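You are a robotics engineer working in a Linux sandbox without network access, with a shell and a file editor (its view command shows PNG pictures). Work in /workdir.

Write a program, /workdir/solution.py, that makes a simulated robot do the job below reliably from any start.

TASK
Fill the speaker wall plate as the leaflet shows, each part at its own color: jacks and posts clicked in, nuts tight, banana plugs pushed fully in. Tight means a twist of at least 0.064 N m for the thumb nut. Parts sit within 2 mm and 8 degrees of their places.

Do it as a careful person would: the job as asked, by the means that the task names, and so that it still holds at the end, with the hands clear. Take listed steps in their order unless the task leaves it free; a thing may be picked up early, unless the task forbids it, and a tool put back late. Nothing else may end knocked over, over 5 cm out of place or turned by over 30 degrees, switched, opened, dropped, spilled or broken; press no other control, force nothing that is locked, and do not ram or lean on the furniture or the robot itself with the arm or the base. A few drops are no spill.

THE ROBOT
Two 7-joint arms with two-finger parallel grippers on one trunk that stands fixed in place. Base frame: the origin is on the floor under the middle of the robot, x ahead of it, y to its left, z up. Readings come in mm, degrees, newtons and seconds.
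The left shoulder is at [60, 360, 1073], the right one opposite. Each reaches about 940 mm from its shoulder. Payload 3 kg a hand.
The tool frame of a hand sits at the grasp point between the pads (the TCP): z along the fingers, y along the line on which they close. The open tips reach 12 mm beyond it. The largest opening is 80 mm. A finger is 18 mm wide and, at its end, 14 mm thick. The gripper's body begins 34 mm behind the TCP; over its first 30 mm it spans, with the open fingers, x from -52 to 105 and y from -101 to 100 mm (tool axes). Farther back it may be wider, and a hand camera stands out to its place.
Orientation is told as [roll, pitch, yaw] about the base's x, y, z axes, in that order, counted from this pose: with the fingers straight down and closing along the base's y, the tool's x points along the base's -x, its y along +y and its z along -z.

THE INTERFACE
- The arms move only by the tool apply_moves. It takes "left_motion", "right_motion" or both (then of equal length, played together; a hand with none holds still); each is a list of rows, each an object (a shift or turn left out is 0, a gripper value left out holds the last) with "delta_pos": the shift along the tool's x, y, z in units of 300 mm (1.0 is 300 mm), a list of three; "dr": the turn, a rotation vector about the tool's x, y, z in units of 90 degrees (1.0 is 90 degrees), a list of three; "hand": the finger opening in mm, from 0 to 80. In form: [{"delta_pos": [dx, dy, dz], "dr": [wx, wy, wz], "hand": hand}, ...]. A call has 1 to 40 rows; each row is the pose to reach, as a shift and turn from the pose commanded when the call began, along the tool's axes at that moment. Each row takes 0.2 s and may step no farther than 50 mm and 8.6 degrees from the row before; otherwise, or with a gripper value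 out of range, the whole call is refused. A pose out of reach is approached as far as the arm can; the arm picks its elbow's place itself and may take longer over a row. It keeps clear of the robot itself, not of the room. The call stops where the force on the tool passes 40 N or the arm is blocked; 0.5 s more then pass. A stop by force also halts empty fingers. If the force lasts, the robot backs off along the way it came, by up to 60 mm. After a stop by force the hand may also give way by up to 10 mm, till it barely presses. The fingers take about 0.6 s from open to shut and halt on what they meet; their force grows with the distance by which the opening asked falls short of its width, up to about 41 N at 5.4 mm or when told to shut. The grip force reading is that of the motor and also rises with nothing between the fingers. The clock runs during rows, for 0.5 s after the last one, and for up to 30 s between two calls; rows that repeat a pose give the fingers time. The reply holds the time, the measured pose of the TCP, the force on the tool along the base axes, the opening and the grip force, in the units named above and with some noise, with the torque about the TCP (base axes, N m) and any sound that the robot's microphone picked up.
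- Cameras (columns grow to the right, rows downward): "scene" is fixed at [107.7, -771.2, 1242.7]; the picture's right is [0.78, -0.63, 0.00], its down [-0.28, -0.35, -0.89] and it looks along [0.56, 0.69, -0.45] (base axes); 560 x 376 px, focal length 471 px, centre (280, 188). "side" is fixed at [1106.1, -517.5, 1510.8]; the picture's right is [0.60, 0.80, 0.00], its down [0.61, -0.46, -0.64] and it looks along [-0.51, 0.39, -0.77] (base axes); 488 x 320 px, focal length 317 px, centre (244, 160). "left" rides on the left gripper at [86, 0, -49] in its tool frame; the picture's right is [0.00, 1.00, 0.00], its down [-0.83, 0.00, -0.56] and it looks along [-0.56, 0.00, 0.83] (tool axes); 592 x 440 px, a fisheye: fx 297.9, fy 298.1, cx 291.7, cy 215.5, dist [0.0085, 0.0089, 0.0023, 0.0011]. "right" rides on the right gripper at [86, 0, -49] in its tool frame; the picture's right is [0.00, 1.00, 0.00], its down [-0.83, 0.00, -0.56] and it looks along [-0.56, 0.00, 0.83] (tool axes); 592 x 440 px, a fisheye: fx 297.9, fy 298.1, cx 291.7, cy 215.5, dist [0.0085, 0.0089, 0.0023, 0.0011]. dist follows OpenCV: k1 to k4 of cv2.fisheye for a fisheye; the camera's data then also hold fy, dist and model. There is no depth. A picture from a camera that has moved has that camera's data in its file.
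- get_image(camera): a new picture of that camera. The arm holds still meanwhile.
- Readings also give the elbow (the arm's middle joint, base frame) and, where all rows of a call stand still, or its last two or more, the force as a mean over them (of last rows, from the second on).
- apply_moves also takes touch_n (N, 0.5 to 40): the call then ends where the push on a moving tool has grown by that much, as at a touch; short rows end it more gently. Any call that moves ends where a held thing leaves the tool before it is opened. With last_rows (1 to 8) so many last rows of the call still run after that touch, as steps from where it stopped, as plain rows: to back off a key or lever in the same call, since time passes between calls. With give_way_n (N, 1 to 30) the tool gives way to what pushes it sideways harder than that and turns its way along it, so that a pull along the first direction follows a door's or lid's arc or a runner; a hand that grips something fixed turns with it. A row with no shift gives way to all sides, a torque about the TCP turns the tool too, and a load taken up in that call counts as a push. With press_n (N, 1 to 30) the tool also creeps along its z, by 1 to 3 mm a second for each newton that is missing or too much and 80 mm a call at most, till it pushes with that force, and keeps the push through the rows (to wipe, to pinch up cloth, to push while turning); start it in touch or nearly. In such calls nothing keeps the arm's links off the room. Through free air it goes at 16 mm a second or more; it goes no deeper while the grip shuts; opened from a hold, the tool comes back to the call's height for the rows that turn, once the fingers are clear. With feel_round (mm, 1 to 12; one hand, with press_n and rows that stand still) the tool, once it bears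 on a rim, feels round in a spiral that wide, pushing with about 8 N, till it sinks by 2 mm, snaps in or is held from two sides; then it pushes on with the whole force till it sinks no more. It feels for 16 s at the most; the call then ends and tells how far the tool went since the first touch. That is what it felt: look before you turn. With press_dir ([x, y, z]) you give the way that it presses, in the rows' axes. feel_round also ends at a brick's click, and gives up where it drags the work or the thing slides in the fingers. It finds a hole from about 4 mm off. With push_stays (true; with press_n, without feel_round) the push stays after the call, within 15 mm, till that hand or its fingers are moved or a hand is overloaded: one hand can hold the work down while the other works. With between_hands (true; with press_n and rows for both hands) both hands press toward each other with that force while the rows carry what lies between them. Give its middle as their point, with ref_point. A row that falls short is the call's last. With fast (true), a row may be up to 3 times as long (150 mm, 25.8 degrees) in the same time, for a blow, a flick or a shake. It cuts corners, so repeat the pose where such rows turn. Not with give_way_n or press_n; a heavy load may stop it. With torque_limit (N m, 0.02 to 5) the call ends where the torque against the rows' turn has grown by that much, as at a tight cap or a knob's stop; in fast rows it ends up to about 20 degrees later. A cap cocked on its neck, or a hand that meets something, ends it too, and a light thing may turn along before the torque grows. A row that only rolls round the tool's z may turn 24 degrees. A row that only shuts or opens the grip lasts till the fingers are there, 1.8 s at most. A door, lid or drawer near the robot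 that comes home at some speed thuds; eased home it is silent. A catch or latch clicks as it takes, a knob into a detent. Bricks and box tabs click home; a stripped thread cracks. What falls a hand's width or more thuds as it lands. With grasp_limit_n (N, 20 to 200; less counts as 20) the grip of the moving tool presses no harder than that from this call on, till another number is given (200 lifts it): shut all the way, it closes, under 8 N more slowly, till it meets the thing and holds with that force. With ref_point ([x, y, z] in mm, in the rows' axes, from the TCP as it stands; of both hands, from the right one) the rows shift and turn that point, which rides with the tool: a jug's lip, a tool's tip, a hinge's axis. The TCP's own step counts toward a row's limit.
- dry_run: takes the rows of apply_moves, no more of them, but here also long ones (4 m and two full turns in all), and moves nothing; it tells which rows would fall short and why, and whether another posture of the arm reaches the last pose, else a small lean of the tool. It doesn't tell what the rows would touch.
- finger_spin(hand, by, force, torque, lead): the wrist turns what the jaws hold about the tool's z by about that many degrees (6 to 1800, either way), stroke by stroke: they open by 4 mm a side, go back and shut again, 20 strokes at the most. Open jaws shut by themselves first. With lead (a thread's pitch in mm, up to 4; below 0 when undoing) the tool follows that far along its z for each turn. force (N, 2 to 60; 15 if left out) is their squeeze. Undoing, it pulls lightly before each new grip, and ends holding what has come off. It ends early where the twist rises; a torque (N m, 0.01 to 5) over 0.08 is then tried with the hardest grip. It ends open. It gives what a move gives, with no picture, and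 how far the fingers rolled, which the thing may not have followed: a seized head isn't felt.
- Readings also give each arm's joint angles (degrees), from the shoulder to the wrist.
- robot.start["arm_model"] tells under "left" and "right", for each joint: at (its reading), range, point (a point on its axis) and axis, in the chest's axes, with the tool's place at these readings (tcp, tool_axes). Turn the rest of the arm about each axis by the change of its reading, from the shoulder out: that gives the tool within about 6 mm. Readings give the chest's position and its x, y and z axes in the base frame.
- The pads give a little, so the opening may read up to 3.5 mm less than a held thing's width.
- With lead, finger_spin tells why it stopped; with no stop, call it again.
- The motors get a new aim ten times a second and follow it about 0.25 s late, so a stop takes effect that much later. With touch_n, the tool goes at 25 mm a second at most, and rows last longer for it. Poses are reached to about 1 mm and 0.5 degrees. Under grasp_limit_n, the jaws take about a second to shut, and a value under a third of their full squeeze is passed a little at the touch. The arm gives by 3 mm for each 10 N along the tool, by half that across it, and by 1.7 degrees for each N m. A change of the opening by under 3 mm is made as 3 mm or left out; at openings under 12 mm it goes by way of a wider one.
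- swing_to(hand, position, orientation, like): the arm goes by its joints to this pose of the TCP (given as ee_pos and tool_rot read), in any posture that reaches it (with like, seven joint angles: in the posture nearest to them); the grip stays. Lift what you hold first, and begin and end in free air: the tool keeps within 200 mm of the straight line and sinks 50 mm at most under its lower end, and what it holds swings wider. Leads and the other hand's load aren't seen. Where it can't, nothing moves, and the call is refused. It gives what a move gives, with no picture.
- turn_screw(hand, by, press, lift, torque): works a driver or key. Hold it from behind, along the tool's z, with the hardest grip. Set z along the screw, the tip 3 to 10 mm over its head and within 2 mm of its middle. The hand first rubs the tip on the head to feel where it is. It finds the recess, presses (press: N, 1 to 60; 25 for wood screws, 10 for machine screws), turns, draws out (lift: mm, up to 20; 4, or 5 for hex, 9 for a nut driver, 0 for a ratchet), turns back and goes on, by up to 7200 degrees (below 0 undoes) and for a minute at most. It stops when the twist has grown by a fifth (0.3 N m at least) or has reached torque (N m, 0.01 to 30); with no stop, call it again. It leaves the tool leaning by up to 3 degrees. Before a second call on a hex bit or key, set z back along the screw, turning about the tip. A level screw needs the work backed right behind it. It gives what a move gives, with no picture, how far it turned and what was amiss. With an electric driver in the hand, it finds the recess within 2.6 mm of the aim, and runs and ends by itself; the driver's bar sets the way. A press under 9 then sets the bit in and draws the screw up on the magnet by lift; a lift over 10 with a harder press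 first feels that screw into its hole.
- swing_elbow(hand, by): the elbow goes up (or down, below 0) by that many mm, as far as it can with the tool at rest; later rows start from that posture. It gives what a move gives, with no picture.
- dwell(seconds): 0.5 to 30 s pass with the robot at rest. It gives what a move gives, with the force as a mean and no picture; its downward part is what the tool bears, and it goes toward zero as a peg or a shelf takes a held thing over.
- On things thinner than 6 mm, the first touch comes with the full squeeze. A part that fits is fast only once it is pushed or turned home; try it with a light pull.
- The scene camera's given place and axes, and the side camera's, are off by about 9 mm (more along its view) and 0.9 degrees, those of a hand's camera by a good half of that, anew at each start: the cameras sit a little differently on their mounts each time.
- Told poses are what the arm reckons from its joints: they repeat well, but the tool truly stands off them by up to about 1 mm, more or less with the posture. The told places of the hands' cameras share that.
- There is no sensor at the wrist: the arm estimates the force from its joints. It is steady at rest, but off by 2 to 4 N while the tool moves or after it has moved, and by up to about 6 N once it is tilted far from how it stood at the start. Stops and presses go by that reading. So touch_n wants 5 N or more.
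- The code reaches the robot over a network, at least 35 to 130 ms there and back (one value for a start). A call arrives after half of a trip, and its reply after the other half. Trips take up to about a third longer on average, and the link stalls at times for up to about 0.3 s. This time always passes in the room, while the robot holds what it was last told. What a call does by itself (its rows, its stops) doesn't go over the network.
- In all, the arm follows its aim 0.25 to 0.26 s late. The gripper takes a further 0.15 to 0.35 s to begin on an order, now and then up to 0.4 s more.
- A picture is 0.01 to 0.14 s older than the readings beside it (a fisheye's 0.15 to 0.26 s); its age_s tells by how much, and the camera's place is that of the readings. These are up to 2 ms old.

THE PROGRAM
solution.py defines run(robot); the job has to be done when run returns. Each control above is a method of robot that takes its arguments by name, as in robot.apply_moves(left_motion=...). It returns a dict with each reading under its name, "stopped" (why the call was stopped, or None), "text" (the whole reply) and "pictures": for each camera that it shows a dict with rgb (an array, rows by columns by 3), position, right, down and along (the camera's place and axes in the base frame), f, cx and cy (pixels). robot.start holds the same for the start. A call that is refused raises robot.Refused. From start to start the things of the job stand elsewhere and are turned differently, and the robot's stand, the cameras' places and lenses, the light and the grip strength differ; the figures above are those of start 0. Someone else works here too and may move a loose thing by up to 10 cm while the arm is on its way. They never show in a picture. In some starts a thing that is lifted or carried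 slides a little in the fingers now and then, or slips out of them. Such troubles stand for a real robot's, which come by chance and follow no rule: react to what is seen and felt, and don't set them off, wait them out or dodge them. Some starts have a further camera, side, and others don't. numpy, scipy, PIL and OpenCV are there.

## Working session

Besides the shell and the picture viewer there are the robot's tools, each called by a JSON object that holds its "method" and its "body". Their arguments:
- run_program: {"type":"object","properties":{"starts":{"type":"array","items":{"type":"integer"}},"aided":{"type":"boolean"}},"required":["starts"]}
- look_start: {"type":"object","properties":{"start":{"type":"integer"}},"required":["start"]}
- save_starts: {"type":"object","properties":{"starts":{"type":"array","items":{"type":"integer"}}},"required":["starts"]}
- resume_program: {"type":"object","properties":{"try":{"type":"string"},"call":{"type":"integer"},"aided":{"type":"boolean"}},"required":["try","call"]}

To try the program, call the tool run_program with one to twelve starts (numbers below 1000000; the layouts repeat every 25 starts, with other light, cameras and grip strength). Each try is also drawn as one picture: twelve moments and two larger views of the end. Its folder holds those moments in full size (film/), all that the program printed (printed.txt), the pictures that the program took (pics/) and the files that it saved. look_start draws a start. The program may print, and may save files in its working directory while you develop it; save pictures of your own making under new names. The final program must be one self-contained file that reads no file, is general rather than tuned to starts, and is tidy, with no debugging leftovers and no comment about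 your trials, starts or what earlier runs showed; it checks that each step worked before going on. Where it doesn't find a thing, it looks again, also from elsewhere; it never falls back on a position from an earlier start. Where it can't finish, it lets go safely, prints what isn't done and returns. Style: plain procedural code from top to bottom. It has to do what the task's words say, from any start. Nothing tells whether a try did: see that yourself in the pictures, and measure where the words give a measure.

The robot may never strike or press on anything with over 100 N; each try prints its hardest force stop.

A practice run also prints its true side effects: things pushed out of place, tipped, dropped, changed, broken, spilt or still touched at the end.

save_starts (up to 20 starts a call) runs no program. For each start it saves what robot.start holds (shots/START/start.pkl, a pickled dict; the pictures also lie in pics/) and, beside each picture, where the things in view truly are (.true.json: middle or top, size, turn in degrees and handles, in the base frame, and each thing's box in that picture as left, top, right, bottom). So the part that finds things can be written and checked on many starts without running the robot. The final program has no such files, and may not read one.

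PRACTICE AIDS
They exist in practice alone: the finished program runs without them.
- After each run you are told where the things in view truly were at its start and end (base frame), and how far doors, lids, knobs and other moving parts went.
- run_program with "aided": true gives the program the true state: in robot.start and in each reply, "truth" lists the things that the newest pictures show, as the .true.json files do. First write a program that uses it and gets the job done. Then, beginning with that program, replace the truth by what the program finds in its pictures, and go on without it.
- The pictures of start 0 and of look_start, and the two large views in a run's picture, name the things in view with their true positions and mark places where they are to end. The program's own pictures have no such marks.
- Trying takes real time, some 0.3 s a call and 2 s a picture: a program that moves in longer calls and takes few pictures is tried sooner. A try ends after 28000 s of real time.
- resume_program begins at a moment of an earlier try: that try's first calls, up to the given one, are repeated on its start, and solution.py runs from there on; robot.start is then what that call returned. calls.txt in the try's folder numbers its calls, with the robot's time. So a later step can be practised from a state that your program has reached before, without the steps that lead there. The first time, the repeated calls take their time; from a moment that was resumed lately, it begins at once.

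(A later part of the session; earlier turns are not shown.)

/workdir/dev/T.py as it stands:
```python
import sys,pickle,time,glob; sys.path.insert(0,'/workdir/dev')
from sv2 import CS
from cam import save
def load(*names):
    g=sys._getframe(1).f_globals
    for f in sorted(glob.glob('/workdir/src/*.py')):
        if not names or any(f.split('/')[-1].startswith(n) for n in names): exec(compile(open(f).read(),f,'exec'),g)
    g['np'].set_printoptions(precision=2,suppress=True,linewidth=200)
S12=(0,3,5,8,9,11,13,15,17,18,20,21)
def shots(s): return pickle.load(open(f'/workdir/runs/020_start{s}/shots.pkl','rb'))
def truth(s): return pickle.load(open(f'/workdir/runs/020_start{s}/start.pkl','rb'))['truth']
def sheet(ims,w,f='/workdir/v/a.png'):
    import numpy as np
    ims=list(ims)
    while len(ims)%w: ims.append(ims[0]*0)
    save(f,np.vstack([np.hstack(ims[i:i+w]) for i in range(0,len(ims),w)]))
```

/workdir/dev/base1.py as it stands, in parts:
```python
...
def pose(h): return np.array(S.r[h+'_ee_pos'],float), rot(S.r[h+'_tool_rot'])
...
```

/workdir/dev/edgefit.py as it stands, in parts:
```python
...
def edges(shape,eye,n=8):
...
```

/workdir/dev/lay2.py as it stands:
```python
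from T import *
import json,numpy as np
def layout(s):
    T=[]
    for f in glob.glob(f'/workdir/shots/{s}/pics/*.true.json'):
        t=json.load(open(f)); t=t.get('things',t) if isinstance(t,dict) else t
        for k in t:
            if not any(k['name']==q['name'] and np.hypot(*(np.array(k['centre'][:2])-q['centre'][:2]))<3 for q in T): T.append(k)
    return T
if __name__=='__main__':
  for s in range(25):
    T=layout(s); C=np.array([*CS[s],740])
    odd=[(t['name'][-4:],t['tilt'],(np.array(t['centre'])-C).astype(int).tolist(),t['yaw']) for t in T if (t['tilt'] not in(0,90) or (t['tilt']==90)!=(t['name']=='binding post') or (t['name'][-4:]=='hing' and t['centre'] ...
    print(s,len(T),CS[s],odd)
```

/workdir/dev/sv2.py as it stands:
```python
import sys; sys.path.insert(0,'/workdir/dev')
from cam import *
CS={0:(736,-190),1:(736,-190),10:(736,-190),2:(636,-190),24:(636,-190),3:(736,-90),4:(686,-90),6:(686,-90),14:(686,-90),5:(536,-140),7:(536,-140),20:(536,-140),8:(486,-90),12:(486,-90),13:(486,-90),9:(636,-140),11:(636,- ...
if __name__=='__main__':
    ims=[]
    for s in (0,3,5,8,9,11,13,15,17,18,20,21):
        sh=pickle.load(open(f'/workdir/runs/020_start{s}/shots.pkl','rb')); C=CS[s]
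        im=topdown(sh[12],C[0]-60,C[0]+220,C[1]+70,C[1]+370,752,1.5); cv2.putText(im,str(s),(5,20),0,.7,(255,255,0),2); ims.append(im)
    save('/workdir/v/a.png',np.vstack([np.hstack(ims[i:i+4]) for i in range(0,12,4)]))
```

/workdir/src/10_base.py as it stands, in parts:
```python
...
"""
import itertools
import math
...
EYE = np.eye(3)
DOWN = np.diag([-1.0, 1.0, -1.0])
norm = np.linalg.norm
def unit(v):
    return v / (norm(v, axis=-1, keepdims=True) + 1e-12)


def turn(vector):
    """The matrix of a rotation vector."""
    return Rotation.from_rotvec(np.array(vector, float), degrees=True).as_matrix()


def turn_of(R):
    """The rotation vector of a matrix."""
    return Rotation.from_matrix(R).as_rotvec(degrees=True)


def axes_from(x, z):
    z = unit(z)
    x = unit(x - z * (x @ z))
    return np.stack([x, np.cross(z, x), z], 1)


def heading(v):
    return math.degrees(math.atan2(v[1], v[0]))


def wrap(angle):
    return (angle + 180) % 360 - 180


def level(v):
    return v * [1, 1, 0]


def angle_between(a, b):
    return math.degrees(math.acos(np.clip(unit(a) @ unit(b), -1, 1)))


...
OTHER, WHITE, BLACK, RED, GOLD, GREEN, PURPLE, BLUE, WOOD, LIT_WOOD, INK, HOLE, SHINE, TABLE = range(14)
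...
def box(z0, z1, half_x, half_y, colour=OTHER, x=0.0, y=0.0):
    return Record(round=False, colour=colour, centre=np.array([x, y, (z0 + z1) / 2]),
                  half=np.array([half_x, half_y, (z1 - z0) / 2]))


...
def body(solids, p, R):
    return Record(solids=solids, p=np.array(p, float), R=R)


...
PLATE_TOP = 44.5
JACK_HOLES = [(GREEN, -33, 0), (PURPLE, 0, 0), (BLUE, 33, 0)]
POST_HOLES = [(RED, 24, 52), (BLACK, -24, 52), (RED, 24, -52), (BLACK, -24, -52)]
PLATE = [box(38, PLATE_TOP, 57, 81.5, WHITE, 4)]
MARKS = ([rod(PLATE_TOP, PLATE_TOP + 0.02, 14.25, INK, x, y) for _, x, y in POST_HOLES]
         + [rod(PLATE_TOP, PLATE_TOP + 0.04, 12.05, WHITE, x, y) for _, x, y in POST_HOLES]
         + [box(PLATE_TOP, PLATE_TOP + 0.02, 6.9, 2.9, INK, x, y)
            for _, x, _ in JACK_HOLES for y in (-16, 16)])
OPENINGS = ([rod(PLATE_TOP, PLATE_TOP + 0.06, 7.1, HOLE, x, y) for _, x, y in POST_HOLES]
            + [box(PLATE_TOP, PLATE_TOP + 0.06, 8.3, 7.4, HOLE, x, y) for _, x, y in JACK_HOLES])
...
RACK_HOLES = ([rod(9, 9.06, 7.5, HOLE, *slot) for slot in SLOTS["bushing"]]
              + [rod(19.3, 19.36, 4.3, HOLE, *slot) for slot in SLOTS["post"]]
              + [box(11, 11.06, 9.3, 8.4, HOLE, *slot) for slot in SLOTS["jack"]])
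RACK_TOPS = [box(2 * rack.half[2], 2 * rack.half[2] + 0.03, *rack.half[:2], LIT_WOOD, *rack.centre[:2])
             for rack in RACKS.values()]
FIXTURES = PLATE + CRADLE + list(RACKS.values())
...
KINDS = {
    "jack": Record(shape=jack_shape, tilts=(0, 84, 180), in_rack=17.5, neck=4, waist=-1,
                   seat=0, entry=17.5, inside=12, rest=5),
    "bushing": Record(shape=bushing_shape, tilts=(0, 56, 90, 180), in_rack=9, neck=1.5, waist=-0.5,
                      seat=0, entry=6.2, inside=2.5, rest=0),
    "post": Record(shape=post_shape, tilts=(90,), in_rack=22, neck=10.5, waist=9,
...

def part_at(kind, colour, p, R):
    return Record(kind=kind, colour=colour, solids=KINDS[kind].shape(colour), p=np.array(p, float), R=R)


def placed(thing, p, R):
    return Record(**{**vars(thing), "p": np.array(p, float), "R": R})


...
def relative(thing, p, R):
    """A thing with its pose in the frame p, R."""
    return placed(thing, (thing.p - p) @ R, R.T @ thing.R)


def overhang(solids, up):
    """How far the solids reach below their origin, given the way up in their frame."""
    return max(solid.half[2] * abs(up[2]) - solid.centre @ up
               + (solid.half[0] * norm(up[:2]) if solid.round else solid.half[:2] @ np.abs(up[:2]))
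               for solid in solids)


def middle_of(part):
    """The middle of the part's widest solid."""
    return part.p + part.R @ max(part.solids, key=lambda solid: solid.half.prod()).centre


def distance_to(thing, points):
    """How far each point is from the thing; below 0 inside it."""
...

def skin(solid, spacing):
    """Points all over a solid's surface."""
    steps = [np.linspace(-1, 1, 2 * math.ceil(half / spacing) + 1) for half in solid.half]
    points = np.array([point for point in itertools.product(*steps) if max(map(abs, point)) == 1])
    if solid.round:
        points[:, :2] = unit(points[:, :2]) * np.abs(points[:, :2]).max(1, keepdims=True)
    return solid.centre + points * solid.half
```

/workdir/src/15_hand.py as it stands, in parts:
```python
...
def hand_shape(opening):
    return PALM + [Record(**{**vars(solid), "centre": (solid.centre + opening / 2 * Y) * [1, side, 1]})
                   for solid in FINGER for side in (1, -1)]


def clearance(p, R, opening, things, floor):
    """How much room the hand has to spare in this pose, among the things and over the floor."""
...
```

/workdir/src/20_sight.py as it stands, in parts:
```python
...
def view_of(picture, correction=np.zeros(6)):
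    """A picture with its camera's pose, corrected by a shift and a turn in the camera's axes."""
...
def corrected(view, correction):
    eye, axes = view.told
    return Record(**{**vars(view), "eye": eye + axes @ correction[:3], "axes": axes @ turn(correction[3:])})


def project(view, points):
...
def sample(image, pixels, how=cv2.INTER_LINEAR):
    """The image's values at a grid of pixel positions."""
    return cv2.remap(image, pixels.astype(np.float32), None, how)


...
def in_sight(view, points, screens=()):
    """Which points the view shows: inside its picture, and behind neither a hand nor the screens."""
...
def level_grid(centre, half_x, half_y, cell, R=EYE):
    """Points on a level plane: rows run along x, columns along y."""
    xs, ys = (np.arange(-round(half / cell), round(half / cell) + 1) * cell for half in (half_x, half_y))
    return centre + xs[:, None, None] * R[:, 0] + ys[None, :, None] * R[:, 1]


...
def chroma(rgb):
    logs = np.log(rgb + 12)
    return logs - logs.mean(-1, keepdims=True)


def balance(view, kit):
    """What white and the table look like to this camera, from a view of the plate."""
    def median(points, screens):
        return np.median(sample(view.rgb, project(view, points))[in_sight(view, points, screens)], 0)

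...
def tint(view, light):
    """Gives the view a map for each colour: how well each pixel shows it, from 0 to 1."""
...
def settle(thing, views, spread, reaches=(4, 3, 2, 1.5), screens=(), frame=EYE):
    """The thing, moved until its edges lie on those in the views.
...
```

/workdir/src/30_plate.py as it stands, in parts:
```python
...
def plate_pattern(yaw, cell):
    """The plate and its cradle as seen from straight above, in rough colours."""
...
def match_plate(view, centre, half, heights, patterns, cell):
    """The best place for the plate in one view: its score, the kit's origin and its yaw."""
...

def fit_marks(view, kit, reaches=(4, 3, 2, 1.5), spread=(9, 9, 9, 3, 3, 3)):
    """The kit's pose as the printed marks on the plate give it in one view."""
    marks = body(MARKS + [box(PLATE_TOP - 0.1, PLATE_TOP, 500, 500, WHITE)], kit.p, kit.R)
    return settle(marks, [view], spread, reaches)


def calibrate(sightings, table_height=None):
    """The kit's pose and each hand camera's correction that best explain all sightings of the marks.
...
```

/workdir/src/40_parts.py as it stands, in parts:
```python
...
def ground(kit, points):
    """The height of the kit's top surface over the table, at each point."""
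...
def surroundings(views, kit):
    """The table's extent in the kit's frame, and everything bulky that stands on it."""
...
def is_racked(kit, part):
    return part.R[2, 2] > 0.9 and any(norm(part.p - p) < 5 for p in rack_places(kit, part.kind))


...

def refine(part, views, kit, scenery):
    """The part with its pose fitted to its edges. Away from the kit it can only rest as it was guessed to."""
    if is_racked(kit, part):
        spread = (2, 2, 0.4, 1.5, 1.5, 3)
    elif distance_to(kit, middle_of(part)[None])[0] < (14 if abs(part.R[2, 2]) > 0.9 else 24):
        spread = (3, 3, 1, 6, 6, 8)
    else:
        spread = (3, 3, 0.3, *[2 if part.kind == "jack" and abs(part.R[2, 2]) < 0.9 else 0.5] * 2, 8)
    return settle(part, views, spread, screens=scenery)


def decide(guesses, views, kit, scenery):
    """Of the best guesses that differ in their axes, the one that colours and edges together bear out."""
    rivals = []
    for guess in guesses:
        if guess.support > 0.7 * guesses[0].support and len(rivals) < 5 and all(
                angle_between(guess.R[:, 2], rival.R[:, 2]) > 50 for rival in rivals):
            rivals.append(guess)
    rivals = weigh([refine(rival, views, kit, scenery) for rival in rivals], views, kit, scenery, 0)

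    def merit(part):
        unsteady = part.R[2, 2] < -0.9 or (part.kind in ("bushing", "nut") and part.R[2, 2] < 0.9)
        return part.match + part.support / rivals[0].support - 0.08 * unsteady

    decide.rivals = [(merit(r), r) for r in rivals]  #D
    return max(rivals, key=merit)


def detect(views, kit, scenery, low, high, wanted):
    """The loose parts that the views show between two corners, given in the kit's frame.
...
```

```bash
cd /workdir && python3 - <<'E'
p='src/40_parts.py'; s=open(p).read()
a=s.index("def refine"); b=s.index("def decide")
s=s[:a]+'''def refine(part, views, kit, scenery):
    """The part with its pose fitted to its edges. Unless it leans on the kit, it rests as it was guessed to."""
    if is_racked(kit, part):
        return settle(part, views, (2, 2, 0.4, 1, 1, 3), screens=scenery)
    sway = 2 if part.kind == "jack" and abs(part.R[2, 2]) < 0.9 else 0.4
    part = settle(part, views, (3, 3, 0.2, sway, sway, 8), screens=scenery)
    if distance_to(kit, part.skin @ part.R.T + part.p).min() < -1:
        part = settle(part, views, (2, 2, 1, 6, 6, 4), screens=scenery)
    return part


'''+s[b:]
open(p,'w').write(s)
p='src/10_base.py'; s=open(p).read()
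a=s.index("def skin"); sk=s[a:]; s=s[:a].rstrip()+"\n"
s=s.replace('''def part_at(kind, colour, p, R):
    return Record(kind=kind, colour=colour, solids=KINDS[kind].shape(colour), p=np.array(p, float), R=R)
''',sk+'''

@functools.lru_cache(None)
def model_of(kind, colour):
    solids = KINDS[kind].shape(colour)
    return Record(kind=kind, colour=colour, solids=solids, skin=np.vstack([skin(solid, 2) for solid in solids]))


def part_at(kind, colour, p, R):
    return placed(model_of(kind, colour), p, R)
''').replace("import itertools","import functools\nimport itertools")
open(p,'w').write(s)
E
cat > src/50_arms.py <<'E'


# ------------------------------------------------------------------ moving the arms

CRUISE = 180  # the tool point's height over the table on its way
LONGEST_STRETCH = 709
WIDEST_TWIST = 148
STIFFNESS = 2.0  # N for each mm that the aim lies beyond a blocked tool


class Setback(Exception):
    """A step did not work out. The message tells what was seen or felt."""


def take_readings(job, reply):
    job.sounds += re.findall("snap|pop", reply["text"].partition("heard")[2])
    for arm in job.arms:
        if arm.name + "_ee_pos" in reply:
            arm.p = np.array(reply[arm.name + "_ee_pos"], float)
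            arm.R = Rotation.from_euler("xyz", reply[arm.name + "_tool_rot"], degrees=True).as_matrix() @ DOWN
            arm.opening = reply[arm.name + "_opening"]
            arm.torque = np.array(reply[arm.name + "_torque"], float)
    job.reply = reply if "clock" in reply and "left_ee_pos" in reply else job.reply  #D


def call(job, control, **arguments):
    reply = getattr(job.robot, control)(**arguments)
    job.calls += 1  #D
    take_readings(job, reply)
    return reply


def attitude(arm, p, R):
    """The tool's lean from the vertical, its yaw, and how much of that yaw the wrist has to twist."""
    lean = unit(np.cross(-Z, R[:, 2])) * angle_between(-Z, R[:, 2])
    bearing = heading(p - WRIST * R[:, 2] - arm.shoulder)
    twist = wrap(heading(-turn(-lean) @ R[:, 0]) - bearing)
    return lean, bearing + twist, twist


def oriented(yaw, lean=(0, 0, 0)):
    return turn(lean) @ turn(yaw * Z) @ DOWN


def stretch(arm, p, R):
    """How far the arm is stretched out in this pose."""
    wrist = p - WRIST * R[:, 2] - arm.shoulder
    along = wrist @ R[:, 2]
    return math.hypot(norm(wrist - along * R[:, 2]) - 88, along)


def strain(arm, p, R):
    """How awkward the pose, and the way down to it, is for the arm; infinite beyond its reach."""
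    longest = max(stretch(arm, p, R), stretch(arm, p + 140 * Z, R))
    twist = abs(attitude(arm, p, R)[2])
    if longest > LONGEST_STRETCH or twist > WIDEST_TWIST:
        return math.inf
    return 0.12 * max(0, longest - 680) + 0.01 * twist + 0.05 * max(0, twist - 110)


def glide(arm, start, end, step=45.0):
    """Poses from start to end, turning the way round that the wrist can."""
    (lean, yaw, _), (last_lean, last_yaw, _) = attitude(arm, *start), attitude(arm, *end)
    count = math.ceil(max(norm(end[0] - start[0]) / step, (norm(last_lean - lean) + abs(last_yaw - yaw)) / 8, 0.1))
    return [(start[0] + (end[0] - start[0]) * t, oriented(yaw + (last_yaw - yaw) * t, lean + (last_lean - lean) * t))
            for t in np.arange(1, count + 1) / count]


def rows_for(arm, path, opening=None):
    p0, R0 = arm.aim
    rows, last = [], np.zeros(3)
    for p, R in path:
        spin = turn_of(R0.T @ R)
        last = spin * (1 - 360 / norm(spin)) if norm(spin - last) > 180 else spin
        rows.append({"delta_pos": ((p - p0) @ R0 / 300).tolist(), "dr": (last / 90).tolist()})
        if opening is not None:
            rows[-1]["hand"] = float(np.clip(opening, 0, 80))
    return rows


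def play(job, arm, path, opening=None, **limits):
    """Sends the tool through the poses. Tells whether it was stopped on the way."""
    for first in range(0, len(path), 28):
        piece = path[first:first + 28]
        reply = call(job, "apply_moves", **{arm.name + "_motion": rows_for(arm, piece, opening)}, **limits)
        note_move(job, arm, piece, opening, limits)  #D
        arm.parked = False
        if reply["stopped"] or "press_n" in limits or "out of reach" in reply["text"]:
            nearest = min([arm.aim, *piece], key=lambda pose: norm(pose[0] - arm.p))[1]
            arm.aim = arm.p, nearest if norm(turn_of(nearest @ arm.R.T)) < 1.2 else arm.R
            return True
        arm.aim = piece[-1]
    return False


def fly(job, arm, corners, opening=None, step=45.0):
    """Moves the tool through free air by way of the corners, and checks that it arrives."""
    path = []
    for start, end in zip([arm.aim, *corners], corners):
        if norm(end[0] - start[0]) > 0.5 or norm(turn_of(end[1] @ start[1].T)) > 0.5 or end is corners[-1]:
            path += glide(arm, start, end, step) + [end]
    stopped = play(job, arm, path, opening)
    p, R = arm.aim
    off, askew = arm.p - p, turn_of(arm.R @ R.T)
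    arrived = not stopped and norm(off) < 5 and norm(askew) < 2.5
    trust = 0.5 if arrived else 1
    arm.aim = p + trust * off, turn(trust * askew) @ R
    if not arrived:
        check_hold(arm)
        raise Setback(f"the {arm.name} arm did not get to {np.round(corners[-1][0])}")


def route(job, arm, p, R):
    """The corners of a way to the pose that leads over everything and keeps in front of the leaflet."""
    def raised(point):
        return point + max(0, job.kit.p[2] + CRUISE - point[2]) * Z

    def in_front(point):
        return raised(point) - max(0, (point - job.kit.p) @ job.kit.R[:, 0] - 120) * job.kit.R[:, 0]

    p0, R0 = arm.aim
    if norm(level(p - p0)) < 25 and norm(turn_of(R @ R0.T)) < 30:
        return [(p, R)]
    return [(raised(p0), R0), (in_front(p0), R0), (in_front(p), R), (raised(p), R), (p, R)]


def travel(job, arm, p, R, opening=None):
    fly(job, arm, route(job, arm, p, R), opening)


def can_travel(job, arm, p, R):
    corners = route(job, arm, p, R)
    path = [pose for start, end in zip([arm.aim, *corners], corners) for pose in glide(arm, start, end, 200)[::-4][::-1]]
    reply = job.robot.dry_run(**{arm.name + "_motion": rows_for(arm, path)})
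    job.calls += 1  #D
    if "would fall short" in reply["text"]: note(job, "dry", reply["text"][:300])  #D
    return "would fall short" not in reply["text"]


def home_in(job, arm, p, R):
    """Brings the tool to a pose close by, and corrects what the joints' friction leaves."""
    for higher in (1.5, 1, 0.5, 0):
        fly(job, arm, [(p + higher * Z, R)], step=20)
        if norm(level(arm.p - p)) < 0.4:
            break


def shift(job, arm, offset, step=20.0, opening=None, **limits):
    """Moves the tool by an offset. Tells whether it was stopped."""
    p, R = arm.aim
    return play(job, arm, glide(arm, arm.aim, (p + offset, R), step), opening, **limits)


def grip(job, arm, opening, force=200):
    play(job, arm, [arm.aim], opening, grasp_limit_n=force)


def giving(arm, p, R, depth):
    """The aim that makes a tool which is blocked at p, R push straight down, depth times the arm's stiffness."""
    outward = unit(level(p - arm.shoulder))
    return p - depth * (Z + 0.3 * outward), turn(0.05 * depth * np.cross(Z, outward)) @ R


def push(job, arm, way, force):
    """Pushes straight down with this force on something that may yield by way, then lets up."""
    p, R = arm.aim
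    full = force / STIFFNESS
    path = [giving(arm, p - max(0, depth - full) * Z, R, min(depth, full))
            for depth in np.arange(1.5, way + full + 1.5, 1.5)]
    if not play(job, arm, path + path[-1:], touch_n=force + 4):
        play(job, arm, glide(arm, arm.aim, (arm.p, R), 5))
    arm.aim = arm.aim[0], arm.aim[1]


def park(job, arm):
    if not arm.parked:
        side = np.sign(arm.shoulder[1])
        travel(job, arm, np.array([380, 490 * side, job.kit.p[2] + 260]), oriented(0))
        arm.parked = True


def other(job, arm):
    return next(each for each in job.arms if each is not arm)


def check_hold(arm):
    if arm.held and arm.opening < arm.held.least:
        kind, arm.held = arm.held.kind, None
        raise Setback(f"the {kind} is no longer between the fingers")
E
cat > src/55_survey.py <<'E'


# ------------------------------------------------------------------ looking over the bench

# Places for the tool, in the kit's frame: x, y, height and the wrist's twist.
PLATE_STATIONS = [(0, 0, 190, 0), (10, 0, 170, 70), (10, 0, 170, -70), (25, 0, 125, 0)]
BENCH_STATIONS = {
    "right": [(-130, -20, 150, 0), (-130, -190, 150, 0), (-130, -350, 150, 0), (-10, -350, 150, 0),
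              (-10, -190, 150, 0), (100, -190, 160, -30), (100, -340, 160, 20), (110, -20, 160, -20)],
    "left": [(-130, 140, 150, 0), (-130, 300, 150, 0), (-20, 310, 150, 0), (-10, 170, 150, 0),
             (100, 130, 160, 30), (110, 300, 160, 0), (115, 230, 190, 40)],
}
BENCH = np.array([[-300, -435], [290, 400]])


def hand_body(arm):
    return body(hand_shape(arm.opening), arm.p, arm.R)


def look(job, arm):
    picture = call(job, "get_image", camera=arm.name)["pictures"][arm.name]
    view = tint(view_of(picture, arm.correction), arm.light)
    view.arm, view.screens = arm, [hand_body(each) for each in job.arms if each is arm or not each.parked]
    note_view(job, arm, picture, view)  #D
    return view


def visit(job, arm, station, opening=0):
    """Takes the arm as near to a station as it gets without strain."""
    p = job.kit.p + job.kit.R @ station[:3]
    R = oriented(heading(p - arm.shoulder) + station[3])
    while stretch(arm, p, R) > 695:
        p = p - 5 * unit(level(p - arm.shoulder))
    park(job, other(job, arm))
    fly(job, arm, [(p, R)] if arm.aim[0][2] > job.kit.p[2] + 115 else route(job, arm, p, R), opening)


def find_plate(job):
    """Finds the plate roughly: in the first pictures, else with the hands' cameras from other places."""
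    patterns = {yaw: plate_pattern(yaw, 3) for yaw in range(-24, 25, 6)}
    views = [view_of(picture) for picture in job.robot.start["pictures"].values()]
    left, right = job.arms
    for arm, x, y in ((right, 450, -250), (left, 450, 250), (right, 600, -150), (left, 600, 150), (None, 0, 0)):
        score, p, yaw = max((match_plate(view, 600 * X, 450, range(680, 801, 12), patterns, 3) for view in views),
                            key=lambda match: match[0])
        note(job, "plate", score, p, yaw)  #D
        if score > 0.55:
            job.kit = body(FIXTURES, p, turn(yaw * Z))
            return
        if arm:
            fly(job, arm, [(np.array([x, y, 1080.0]), oriented(0))], 0)
            views = [look(job, arm)]
    raise Setback("the plate is not to be seen")


def sight_plate(job, view):
    """The pose of the plate's marks in a close view, or None."""
    yaw = heading(job.kit.R[:, 0])
    patterns = {yaw + off: plate_pattern(yaw + off, 1.5) for off in (-4, 0, 4)}
    score, p, yaw = match_plate(view, job.kit.p, 75 if job.table is None else 24,
                                job.kit.p[2] + np.arange(-42, 43, 6) * (1 if job.table is None else 0.3), patterns, 1.5)
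    if score < 0.4:
        return None
    marks = fit_marks(view, body([], p, turn(yaw * Z)), screens=job.fitted)
    note(job, "sight", score, marks.match, marks.p)  #D
    return marks if marks.match > 0.55 else None


def feel_table(job, arm):
    """The table's height, from a touch on the plate between two of its holes."""
    p = job.kit.p + job.kit.R @ [0, -52, PLATE_TOP + TIP]
    travel(job, arm, p + 16 * Z, job.kit.R @ DOWN, 0)
    if not shift(job, arm, -30 * Z, 1.5, touch_n=6):
        raise Setback("the fingers did not meet the plate")
    height = arm.p[2] - TIP - PLATE_TOP
    shift(job, arm, 30 * Z)
    return height


def read_colours(views, kit):
    """Which colour goes into which hole, by the marks printed beside the holes."""
    def shade(points):
        points = kit.p + (points + PLATE_TOP * Z) @ kit.R.T
        rgb = [sample(view.rgb, project(view, points[None]))[0][in_sight(view, points)] / view.arm.light[:3]
               for view in views]
        return chroma(np.vstack(rgb)).mean(0)

    ring = 13.1 * np.array([turn(angle * Z) @ X for angle in range(0, 360, 10)])
    redness = [shade(ring + [x, y, 0]) @ [1, -0.5, -0.5] for x, y in POST_HOLES]
    shades = [shade(np.array([[x + dx, y + dy, 0] for dx in (-4, 0, 4) for dy in (-16, 16)])) for x, y in JACK_HOLES]
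    hues = {GREEN: [-1, 1.6, -0.6], PURPLE: [0.4, -1.5, 1.1], BLUE: [-1.4, 0, 1.4]}
    jacks = max(itertools.permutations(hues), key=lambda order: sum(s @ hues[c] for s, c in zip(shades, order)))
    return jacks, [RED if red > np.median(redness) else BLACK for red in redness]


def measure_plate(job):
    """Looks at the plate from all sides with both hands, to place it and to correct their cameras."""
    sightings = []
    for arm in job.arms[::-1]:
        for station in PLATE_STATIONS:
            if station is PLATE_STATIONS[-1] and job.table is None and sightings:
                job.table = feel_table(job, arm)
            visit(job, arm, station)
            view = look(job, arm)
            marks = sight_plate(job, view)
            if marks:
                sightings.append((arm.name, view, marks))
                job.kit, corrections = calibrate(sightings, job.table)
        views = [corrected(view, corrections[name]) for name, view, _ in sightings if name == arm.name]
        if len(views) < 2 or job.table is None:
            raise Setback(f"the {arm.name} camera did not make out the plate")
        arm.light = np.median([balance(view, job.kit) for view in views], 0)
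    for arm in job.arms:
        arm.correction = corrections[arm.name]
        note(job, "calibrated", arm.name, job.kit.p, heading(job.kit.R[:, 0]), arm.correction, arm.light)  #D
    return [tint(corrected(view, view.arm.correction), view.arm.light) for _, view, _ in sightings]


def scenery(job, without=None, near=None):
    """Everything on the table, or of the parts only those near a place."""
    parts = [part for part in job.fitted + job.loose
             if part is not without and (near is None or norm(part.p - near) < 110)]
    return [body(FIXTURES + MARKS + OPENINGS + RACK_HOLES + RACK_TOPS, job.kit.p, job.kit.R), *job.bulky, *parts]


def wanted(job):
    return sorted({(goal.kind, goal.colour) for goal in job.goals})


def survey(job, views=()):
    """Looks over the whole bench, each time from other places, and lists the loose parts anew."""
    views = list(views)
    aside = job.chance.uniform(-1, 1, 4) * [20, 45, 10, 35] - [20, 0, 0, 0] if job.surveys else np.zeros(4)
    for arm in job.arms:
        for station in BENCH_STATIONS[arm.name] + ([] if views[:1] and not job.surveys else PLATE_STATIONS[1:2]):
            visit(job, arm, station + aside)
            views.append(look(job, arm))
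    job.edges, job.bulky = surroundings(views, job.kit)
    wider = 100 if job.surveys else 0
    low, high = np.maximum(job.edges[0] - 5, BENCH[0] - wider), np.minimum(job.edges[1] + 5, BENCH[1])
    job.loose = []
    job.loose = detect(views, job.kit, scenery(job), low, high, wanted(job))
    job.surveys += 1
    note_parts(job, "survey", job.loose)  #D


def find_again(job, part, views):
    """The part as close views show it. If it is not where it was, the list of loose parts is put right."""
    middle = ((middle_of(part) - job.kit.p) @ job.kit.R)[:2]
    job.loose = [each for each in job.loose if each is not part]
    for half, kinds in ((16, [(part.kind, part.colour)]), (125, wanted(job))):
        found = [each for each in detect(views, job.kit, scenery(job, near=part.p), middle - half, middle + half, kinds)
                 if each.share + each.match > 0.65
                 and all(distance_to(known, middle_of(each)[None])[0] > 4 for known in job.loose + job.fitted)]
        note_parts(job, "again", found)  #D
        job.loose += found
        if found and half < 20:
            return found[0]
    raise Setback(f"the {part.kind} is not where it was")
E
cat > src/60_plan.py <<'E'


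# ------------------------------------------------------------------ planning grasps

STEEPEST_FIT = 21  # how far the tool may lean while it puts a part in


def pad_reach(R, direction):
    """How far the pads of a tool so turned reach beyond the tool point in this direction."""
    x, _, z = direction @ R
    return PAD * abs(x) + max(TIP * z, -6.5 * z)


def holds(part, floor):
    """The ways to take hold of a part from above.

    By the "top", it can be put in or stood up. By the "foot", it can be handed over. Held "anyhow",
    it can only be laid down elsewhere.
    """
    kind, axis = KINDS[part.kind], part.R[:, 2]
    standing = abs(axis[2]) > 0.9
    facing = heading(axis if axis[2] ** 2 < 0.99 and part.kind != "jack" or not standing else part.R[:, 0])
    for swing, lean in itertools.product(range(0, 360, 15 if standing else 10), range(-40, 41, 10)):
        R = turn((facing + swing) * Z) @ turn(lean * Y) @ DOWN
        closing = np.abs(R[:, 1] @ part.R)
        across = math.degrees(math.acos(min(1, max(closing[:2]) if part.kind == "jack" else norm(closing[:2]))))
        slant = angle_between(-R[:, 2], axis)
        if slant < 45 and across < (6 if part.kind == "jack" else 18):
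            style, skew, p = "top", across, part.p + axis * (kind.neck + pad_reach(R, -axis))
        elif slant > 78 and across < 7 and R[:, 0] @ axis < 0.1:
            style, skew, p = "foot", across, part.p + axis * (kind.waist - pad_reach(R, axis))
        else:
            style = None
        if style:
            yield style, skew, p + max(0, floor + 2.2 + pad_reach(R, -Z) - p[2]) * Z, R
        if not standing and abs(lean) <= 30:
            skew = min(across, 90 - across)
            for aside, height in itertools.product((0, -5, 5), (2.2, 12) if part.kind == "jack" else (2.2,)):
                p = level(middle_of(part) + aside * unit(level(R[:, 0])))
                yield "anyhow", skew + abs(aside) + height / 3, p + (floor + height + pad_reach(R, -Z)) * Z, R


def between_pads(part, p, R):
    """The tool point that centres the fingers on the part, its width there, and the width to pass over."""
    x, y, z = ((part.skin @ part.R.T + part.p - p) @ R).T
    gripped = (np.abs(x) < PAD - 0.5) & (z < TIP - 2)
    if gripped.sum() < 12:
        return None
    middle = (y[gripped].max() + y[gripped].min()) / 2
    passed = (np.abs(x) < PAD + 1.5) & (z < TIP + 0.9)
    return p + middle * R[:, 1], np.ptp(y[gripped]), 2 * np.abs(y[passed] - middle).max()


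def placings(arm, held, p, R, yaws):
    """The tool's poses that bring the held part to p, R or turned by one of the yaws; the easiest first."""
    options = []
    for yaw in yaws:
        tool = turn(yaw * Z) @ R @ held.R.T
        options.append(Record(p=p - tool @ held.p, R=tool, cost=strain(arm, p - tool @ held.p, tool)))
    return sorted((option for option in options if option.cost < math.inf), key=lambda option: option.cost)


def seatings(job, arm, held, seat):
    return placings(arm, held, seat, job.kit.R, (0, 180) if held.kind == "jack" else range(0, 360, 20))


def seat_of(job, goal):
    return job.kit.p + job.kit.R @ [*goal.hole, PLATE_TOP + KINDS[goal.kind].seat]


def open_goals(job, part):
    return [goal for goal in job.goals if (goal.kind, goal.colour) == (part.kind, part.colour)]


def fitting_cost(job, arm, held):
    """How hard it is for the arm to put the part, held so, into one of its holes."""
    return min((option.cost for goal in open_goals(job, held)
                for option in seatings(job, arm, held, seat_of(job, goal))[:1]), default=math.inf)


def in_hand(part, p, R, wide=False):
    """The part's pose in the tool's frame once the pads have squared it. A wide jack is held across its long side."""
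    held = relative(part, p, R)
    axis = unit(held.R[:, 2] * [1, 0, 1])
    return placed(held, held.p * [1, 0, 1], axes_from(Y if wide else np.cross(Y, axis), axis))


def sequel(job, arm, part, style, p, R, known):
    """What can follow on this hold: "fit", "hand over" or "move", and how much work that is."""
    kind = KINDS[part.kind]
    if style == "top":
        slant = angle_between(-R[:, 2], part.R[:, 2])
        wide = part.kind == "jack" and abs(R[:, 1] @ part.R[:, 0]) > 0.7
        key = arm.name, wide, round(R[:, 0] @ part.R[:, 2], 1)
        if key not in known:
            known[key] = fitting_cost(job, arm, in_hand(part, p, R, wide)) if slant < STEEPEST_FIT else math.inf
        if known[key] < math.inf:
            return "fit", known[key] + 0.45 * slant + wide
        return "move", 25 + 0.1 * slant if 0 in kind.tilts else math.inf
    if style == "foot":
        taker = other(job, arm)
        if taker.name not in known:
            known[taker.name] = fitting_cost(job, taker, placed(part, (kind.neck + TIP) * Z, DOWN))
        if known[taker.name] < math.inf:
            return "hand over", 10 + known[taker.name]
    return "move", 32


def plan_pick(job, part, arms):
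    """The best way for one of the arms to take the part, or None."""
    options, known = [], {}
    for style, skew, p, R in holds(part, job.kit.p[2] + ground(job.kit, middle_of(part)) * rests_on_kit(job, part)):
        for arm in arms:
            cost = strain(arm, p, R)
            if cost < math.inf:
                then, work = sequel(job, arm, part, style, p, R, known)
                cost += work + 0.5 * skew + 0.1 * angle_between(-Z, R[:, 2]) + job.doubt * job.chance.random()
                options.append(Record(arm=arm, part=part, style=style, then=then, p=p, R=R, cost=cost))
    things = [job.kit, *scenery(job, without=part)[1:]]
    best, least = None, math.inf
    for option in sorted(options, key=lambda option: option.cost):
        if option.cost >= least:
            break
        centred = between_pads(part, option.p, option.R)
        if not centred or centred[2] > 72:
            continue
        option.p, option.width, passed = centred
        for play_, dearer in ((6, 0), (3.5, 2), (2, 6)):
            room = clearance(option.p, option.R, passed + 2 * play_, things, job.kit.p[2])
            cost = option.cost + dearer + 2.5 * max(0, 2.5 - room)
            if room >= 0 and cost < least and clearance(option.p + 140 * Z, option.R, 80, job.bulky, 0) >= 0:
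                best, least = Record(**{**vars(option), "opening": passed + 2 * play_, "cost": cost, "room": room}), cost
    return best


def rests_on_kit(job, part):
    lowest = part.p[2] - overhang(part.solids, part.R[2]) - job.kit.p[2]
    return lowest > ground(job.kit, middle_of(part)) - 3


def free_spots(job):
    """Places on the bare table in front of the kit that both arms reach; the roomiest first."""
    grid = level_grid(job.kit.p + job.kit.R @ [-140, 30, 0], 60, 240, 12, job.kit.R).reshape(-1, 3)
    local = (grid - job.kit.p) @ job.kit.R
    room = np.min([distance_to(thing, grid + 5 * Z) for thing in scenery(job)]
                  + [local[:, 0] - job.edges[0][0] - 10], 0)
    reach = np.array([max(stretch(arm, point, DOWN) for arm in job.arms) for point in grid])
    merit = np.minimum(room, 60) - 0.5 * np.maximum(reach - 670, 0) - 0.01 * reach
    return grid[np.argsort(-merit - job.doubt * job.chance.random(len(grid)))]
E
python3 - <<'E'
import re
p='/workdir/src/10_base.py'; s=open(p).read()
s=s.replace('''JACK_HOLES = [(GREEN, -33, 0), (PURPLE, 0, 0), (BLUE, 33, 0)]
POST_HOLES = [(RED, 24, 52), (BLACK, -24, 52), (RED, 24, -52), (BLACK, -24, -52)]''','''JACK_HOLES = [(0, 0), (33, 0), (-33, 0)]
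POST_HOLES = [(24, -52), (-24, -52), (24, 52), (-24, 52)]''').replace("for _, x, y in","for x, y in").replace("for _, x, _ in","for x, _ in")
open(p,'w').write(s)
p='/workdir/src/30_plate.py'; s=open(p).read()
s=s.replace("spread=(9, 9, 9, 3, 3, 3)):","spread=(9, 9, 9, 3, 3, 3), screens=()):").replace("settle(marks, [view], spread, reaches)","settle(marks, [view], spread, reaches, screens)")
open(p,'w').write(s)
E
cat > dev/t18.py <<'E'
from T import *
from lay2 import layout
load()
import os
det={}
for f in 'ab': det.update(pickle.load(open(f'det{f}.pkl','rb')))
def mkjob(s):
    C=np.array([*CS[s],740.]); kit=body(FIXTURES,C,EYE)
    arms=[Record(name=n,shoulder=np.array([60,y,1073.])) for n,y in(('left',360),('right',-360))]
    goals=[Record(kind='jack',colour=c,hole=h) for c,h in zip((PURPLE,BLUE,GREEN),JACK_HOLES)]+[Record(kind=k,colour=WHITE if k=='bushing' else RED if h[0]>0 else BLACK,hole=h) for k in list(KINDS)[1:] for h in POST_HOLES]
    job=Record(kit=kit,arms=arms,goals=goals,fitted=[],loose=[],doubt=0,chance=np.random.default_rng(0),edges=(np.array([-232,-600]),np.array([400,364])))
    job.bulky=[body([box(-10,285,60,214,WHITE,58)],C+[165,0,0],turn(27*Y)),body([box(0,150,150,56)],C+[10,-502,0],EYE)]
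    if s in det:
        job.bulky=det[s][2]; job.loose=[part_at('jack',p.colour,p.p,p.R) for p in det[s][3] if p.kind=='jack']
    for t in layout(s):
        k={'binding post':'post','thumb nut':'nut','insulating bushing':'bushing','banana plug':'plug'}[t['name']]
        R=turn((t['yaw']+YAW)*Z)@turn(t['tilt']*Y); c=np.array(t['centre'],float)
        p=part_at(k,WHITE if k=='bushing' else RED,c-R[:,2]*{'post':.5,'nut':8.6,'bushing':.8,'plug':6.5}[k],R)
        if t['tilt']==90: p.p[2]=748.5
        job.loose.append(p)
    return job
YAW=0
if __name__=='__main__':
  for s in (0,8,13):
    for t in layout(s):
        if t['tilt']==90:
            p=min(det[s][3],key=lambda p:norm(p.p-t['centre'])); print(t['yaw'],round(heading(p.R[:,2])),end=' | ')
E
cd dev; python3 t18.py
```

```text
-114.0 65 | -103.0 77 | 10.0 -170 | 73.0 -108 | -106.0 77 | 10.0 -170 | -161.0 19 | -94.0 84 | 67.0 -113 | -56.0 125 | -113.0 68 | -131.0 46 | 
```

```bash
cd /workdir/dev; sed -i 's/^YAW=0/YAW=180/' t18.py; cat > t19.py <<'E'
from t18 import *
from collections import Counter
cnt=Counter()
for s in map(int,sys.argv[1].split(',')) if len(sys.argv)>1 else range(25):
    job=mkjob(s); t0=time.time(); o=[]
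    for part in list(job.loose):
        if part.kind=='plug' and s%5: continue
        pl=plan_pick(job,part,job.arms); c=(middle_of(part)-job.kit.p).astype(int)
        if pl is None: o.append(f'{part.kind}{c[:2]}@{heading(part.R[:,2]):.0f} NONE'); cnt['none']+=1; continue
        cnt[part.kind,pl.then]+=1
        sk=math.degrees(math.asin(min(1,abs(pl.R[:,1]@part.R[:,2]))))
        if pl.then=='move' or pl.room<1.5 or (pl.then=='fit' and pl.cost>7): o.append(f"{part.kind}{c[0]},{c[1]} {pl.arm.name[0]} {pl.then[:4]}/{pl.style[:3]} sk{sk:.0f} lean{angle_between(-Z,pl.R[:,2]):.0f} room{pl.room:.1f} o{pl.opening:.0f}/{pl.width:.0f}")
    print(s,'%.0fs'%(time.time()-t0),' | '.join(o),flush=True)
print(cnt)
E
(python3 t19.py 0,1,2,3,4,5,6,7,8,9,10,11,12 >a.log 2>&1 & python3 t19.py 13,14,15,16,17,18,19,20,21,22,23,24 > b.log 2>&1; wait); cat a.log b.log
```

```text
0 6s jack[125 191]@27 NONE | jack62,276 l move/top sk0 lean10 room9.8 o30/18 | bushing[-20 132]@0 NONE | bushing[134  -2]@0 NONE | post22,215 l move/any sk70 lean10 room2.4 o57/45 | post114,275 l move/any sk60 lean20 room5.4 o55/43 | post-89,132 l move/any sk90 lean0 room6.6 o57/45 | post-48,215 l move/any sk80 lean0 room4.1 o58/46
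1 2s bushing29,236 l fit/top sk0 lean10 room3.7 o33/21 | post13,358 l move/any sk90 lean0 room16.7 o57/45 | post-5,140 r move/any sk90 lean0 room6.5 o57/45
2 4s bushing-39,315 l fit/top sk0 lean0 room0.6 o33/21 | post49,137 r move/any sk80 lean0 room0.9 o58/46
3 5s jack99,188 l move/any sk85 lean20 room2.0 o38/26 | jack108,232 l move/any sk10 lean20 room6.0 o32/18 | jack64,277 l fit/top sk2 lean10 room9.5 o30/18 | post-40,350 l hand/foo sk0 lean10 room0.4 o29/17 | post16,131 l move/any sk70 lean10 room1.5 o57/45 | post20,275 l move/any sk70 lean10 room2.8 o60/41
4 6s bushing-57,256 l fit/top sk0 lean10 room1.8 o33/21 | post[ 34 183]@-95 NONE | post30,326 l move/any sk0 lean0 room4.9 o29/17 | post17,145 l move/any sk90 lean0 room3.0 o57/45 | post25,266 l move/any sk90 lean0 room0.9 o57/45
5 7s jack141,177 l move/any sk0 lean20 room2.8 o30/18 | jack107,284 l move/any sk0 lean10 room2.7 o27/15 | post35,225 l move/any sk90 lean0 room3.0 o57/45 | post-53,238 l move/any sk70 lean10 room2.7 o57/45 | nut[ -91 -420]@0 NONE
6 5s bushing-73,-49 l fit/top sk0 lean20 room0.5 o33/21 | bushing[124  67]@0 NONE | post27,330 l move/any sk90 lean0 room4.5 o57/45 | post20,175 l move/any sk90 lean0 room0.2 o57/45 | post27,264 l move/any sk30 lean10 room4.0 o33/19
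7 5s post-46,207 r move/any sk90 lean0 room0.9 o57/45 | post18,263 l move/any sk70 lean10 room3.7 o60/41
8 5s jack92,208 l move/any sk0 lean0 room2.8 o32/19 | post15,223 l move/any sk80 lean0 room0.5 o58/46 | post-47,349 r hand/foo sk0 lean0 room0.9 o29/17 | post-70,140 l move/any sk90 lean10 room2.2 o57/45 | post15,319 l move/any sk90 lean0 room1.5 o57/45
9 14s jack108,193 l move/any sk86 lean0 room10.9 o39/27 | bushing-60,161 l fit/top sk0 lean0 room1.3 o33/21 | post[ 21 239]@-100 NONE | post1,139 l move/any sk90 lean0 room3.3 o52/45 | post[ 21 285]@-133 NONE
10 2s bushing137,326 l fit/top sk0 lean20 room11.8 o33/21 | post32,166 r move/any sk90 lean0 room0.9 o57/45
11 13s jack153,295 l move/any sk82 lean30 room4.1 o47/35 | jack88,103 r move/any sk69 lean10 room4.2 o44/31 | post-57,318 l move/any sk70 lean0 room2.6 o57/45 | post22,200 l move/any sk70 lean0 room1.1 o57/45 | post21,290 l move/any sk70 lean10 room2.1 o60/41
12 5s post-23,137 r move/any sk90 lean0 room7.1 o57/45 | nut-76,-48 r fit/top sk0 lean0 room0.1 o24/17 | post21,260 l move/any sk70 lean0 room5.3 o57/45
Counter({('nut', 'fit'): 51, ('bushing', 'fit'): 49, ('post', 'move'): 29, ('post', 'fit'): 14, ('plug', 'fit'): 12, ('jack', 'move'): 9, 'none': 8, ('post', 'hand over'): 6, ('jack', 'fit'): 5, ('jack', 'hand over'): 3})
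13 18s jack75,144 r move/any sk0 lean0 room3.9 o31/19 | jack238,256 l move/any sk83 lean20 room3.2 o55/26 | post28,232 l move/any sk60 lean20 room1.4 o40/26 | post-55,266 l move/any sk60 lean10 room3.3 o56/41 | post27,141 r hand/foo sk0 lean0 room0.9 o21/17 | post29,284 l move/any sk60 lean10 room0.4 o51/41
14 3s post33,220 l move/any sk90 lean0 room2.8 o57/45 | post22,347 l move/any sk0 lean0 room2.4 o29/17 | post26,120 l move/any sk20 lean10 room1.4 o31/19
15 4s jack135,263 l move/top sk0 lean40 room2.0 o31/18 | jack70,137 l move/any sk86 lean20 room6.8 o38/26 | post22,245 l move/any sk80 lean0 room2.7 o58/46 | post[95 42]@-37 NONE
16 5s bushing186,271 l move/top sk0 lean30 room21.2 o33/21 | post11,130 r move/any sk60 lean0 room4.8 o56/38 | post20,266 l move/any sk70 lean0 room0.6 o57/45
17 8s jack97,216 l move/any sk0 lean10 room1.2 o31/15 | post-20,126 r move/any sk80 lean0 room1.9 o58/46 | post26,301 l move/any sk70 lean0 room0.9 o59/36
18 4s jack135,69 l move/any sk0 lean20 room2.7 o30/15 | jack92,303 r move/any sk83 lean0 room4.7 o47/35 | jack196,243 r move/any sk84 lean0 room3.1 o47/35 | post-48,345 l hand/foo sk0 lean0 room0.5 o29/17 | post15,176 r move/any sk90 lean0 room0.1 o57/45
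19 4s bushing-111,192 r fit/top sk0 lean0 room1.3 o33/21 | nut-54,-395 r fit/top sk0 lean10 room0.7 o29/17 | post35,127 r move/any sk90 lean0 room0.8 o57/45 | post-39,277 r move/any sk80 lean0 room0.9 o58/46
20 7s jack199,209 l move/any sk89 lean20 room3.8 o38/26 | post-59,189 r move/any sk90 lean0 room2.0 o52/45 | post19,158 r move/any sk20 lean0 room0.9 o31/19
21 5s jack89,61 r move/any sk82 lean0 room2.5 o43/21 | jack91,275 l move/any sk84 lean10 room2.8 o47/34 | post16,232 l move/any sk90 lean0 room1.0 o57/45 | post24,333 l move/any sk0 lean10 room3.2 o29/17 | post14,141 l move/any sk80 lean0 room3.5 o58/46
22 3s bushing130,230 l fit/top sk0 lean20 room8.7 o33/21 | post31,172 l move/any sk70 lean0 room1.0 o57/45
23 4s post33,318 l move/any sk20 lean20 room2.4 o32/19 | post-15,139 r move/any sk80 lean10 room2.6 o58/46
24 9s bushing31,245 r fit/top sk0 lean20 room0.0 o33/21 | post20,187 l move/any sk90 lean0 room0.4 o57/45 | post37,293 l move/any sk70 lean10 room1.2 o54/33
Counter({('nut', 'fit'): 48, ('bushing', 'fit'): 47, ('post', 'move'): 24, ('post', 'fit'): 16, ('jack', 'move'): 11, ('plug', 'fit'): 8, ('post', 'hand over'): 7, ('jack', 'fit'): 5, ('jack', 'hand over'): 2, 'none': 1, ('bushing', 'move'): 1})
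```

```bash
cd /workdir/dev; cat > t20.py <<'E'
from T import *
import numpy as np,cv2
ims=[shots(s)[i]['rgb'] for s in (5,18) for i in (4,5)]
from PIL import Image
for s in (5,8): ims.append(cv2.resize(np.array(Image.open(f'/workdir/shots/{s}/pics/000_scene.png').convert('RGB')),(592,440)))
sheet(ims,3)
E
python3 t20.py
```

```text
(no output)
```

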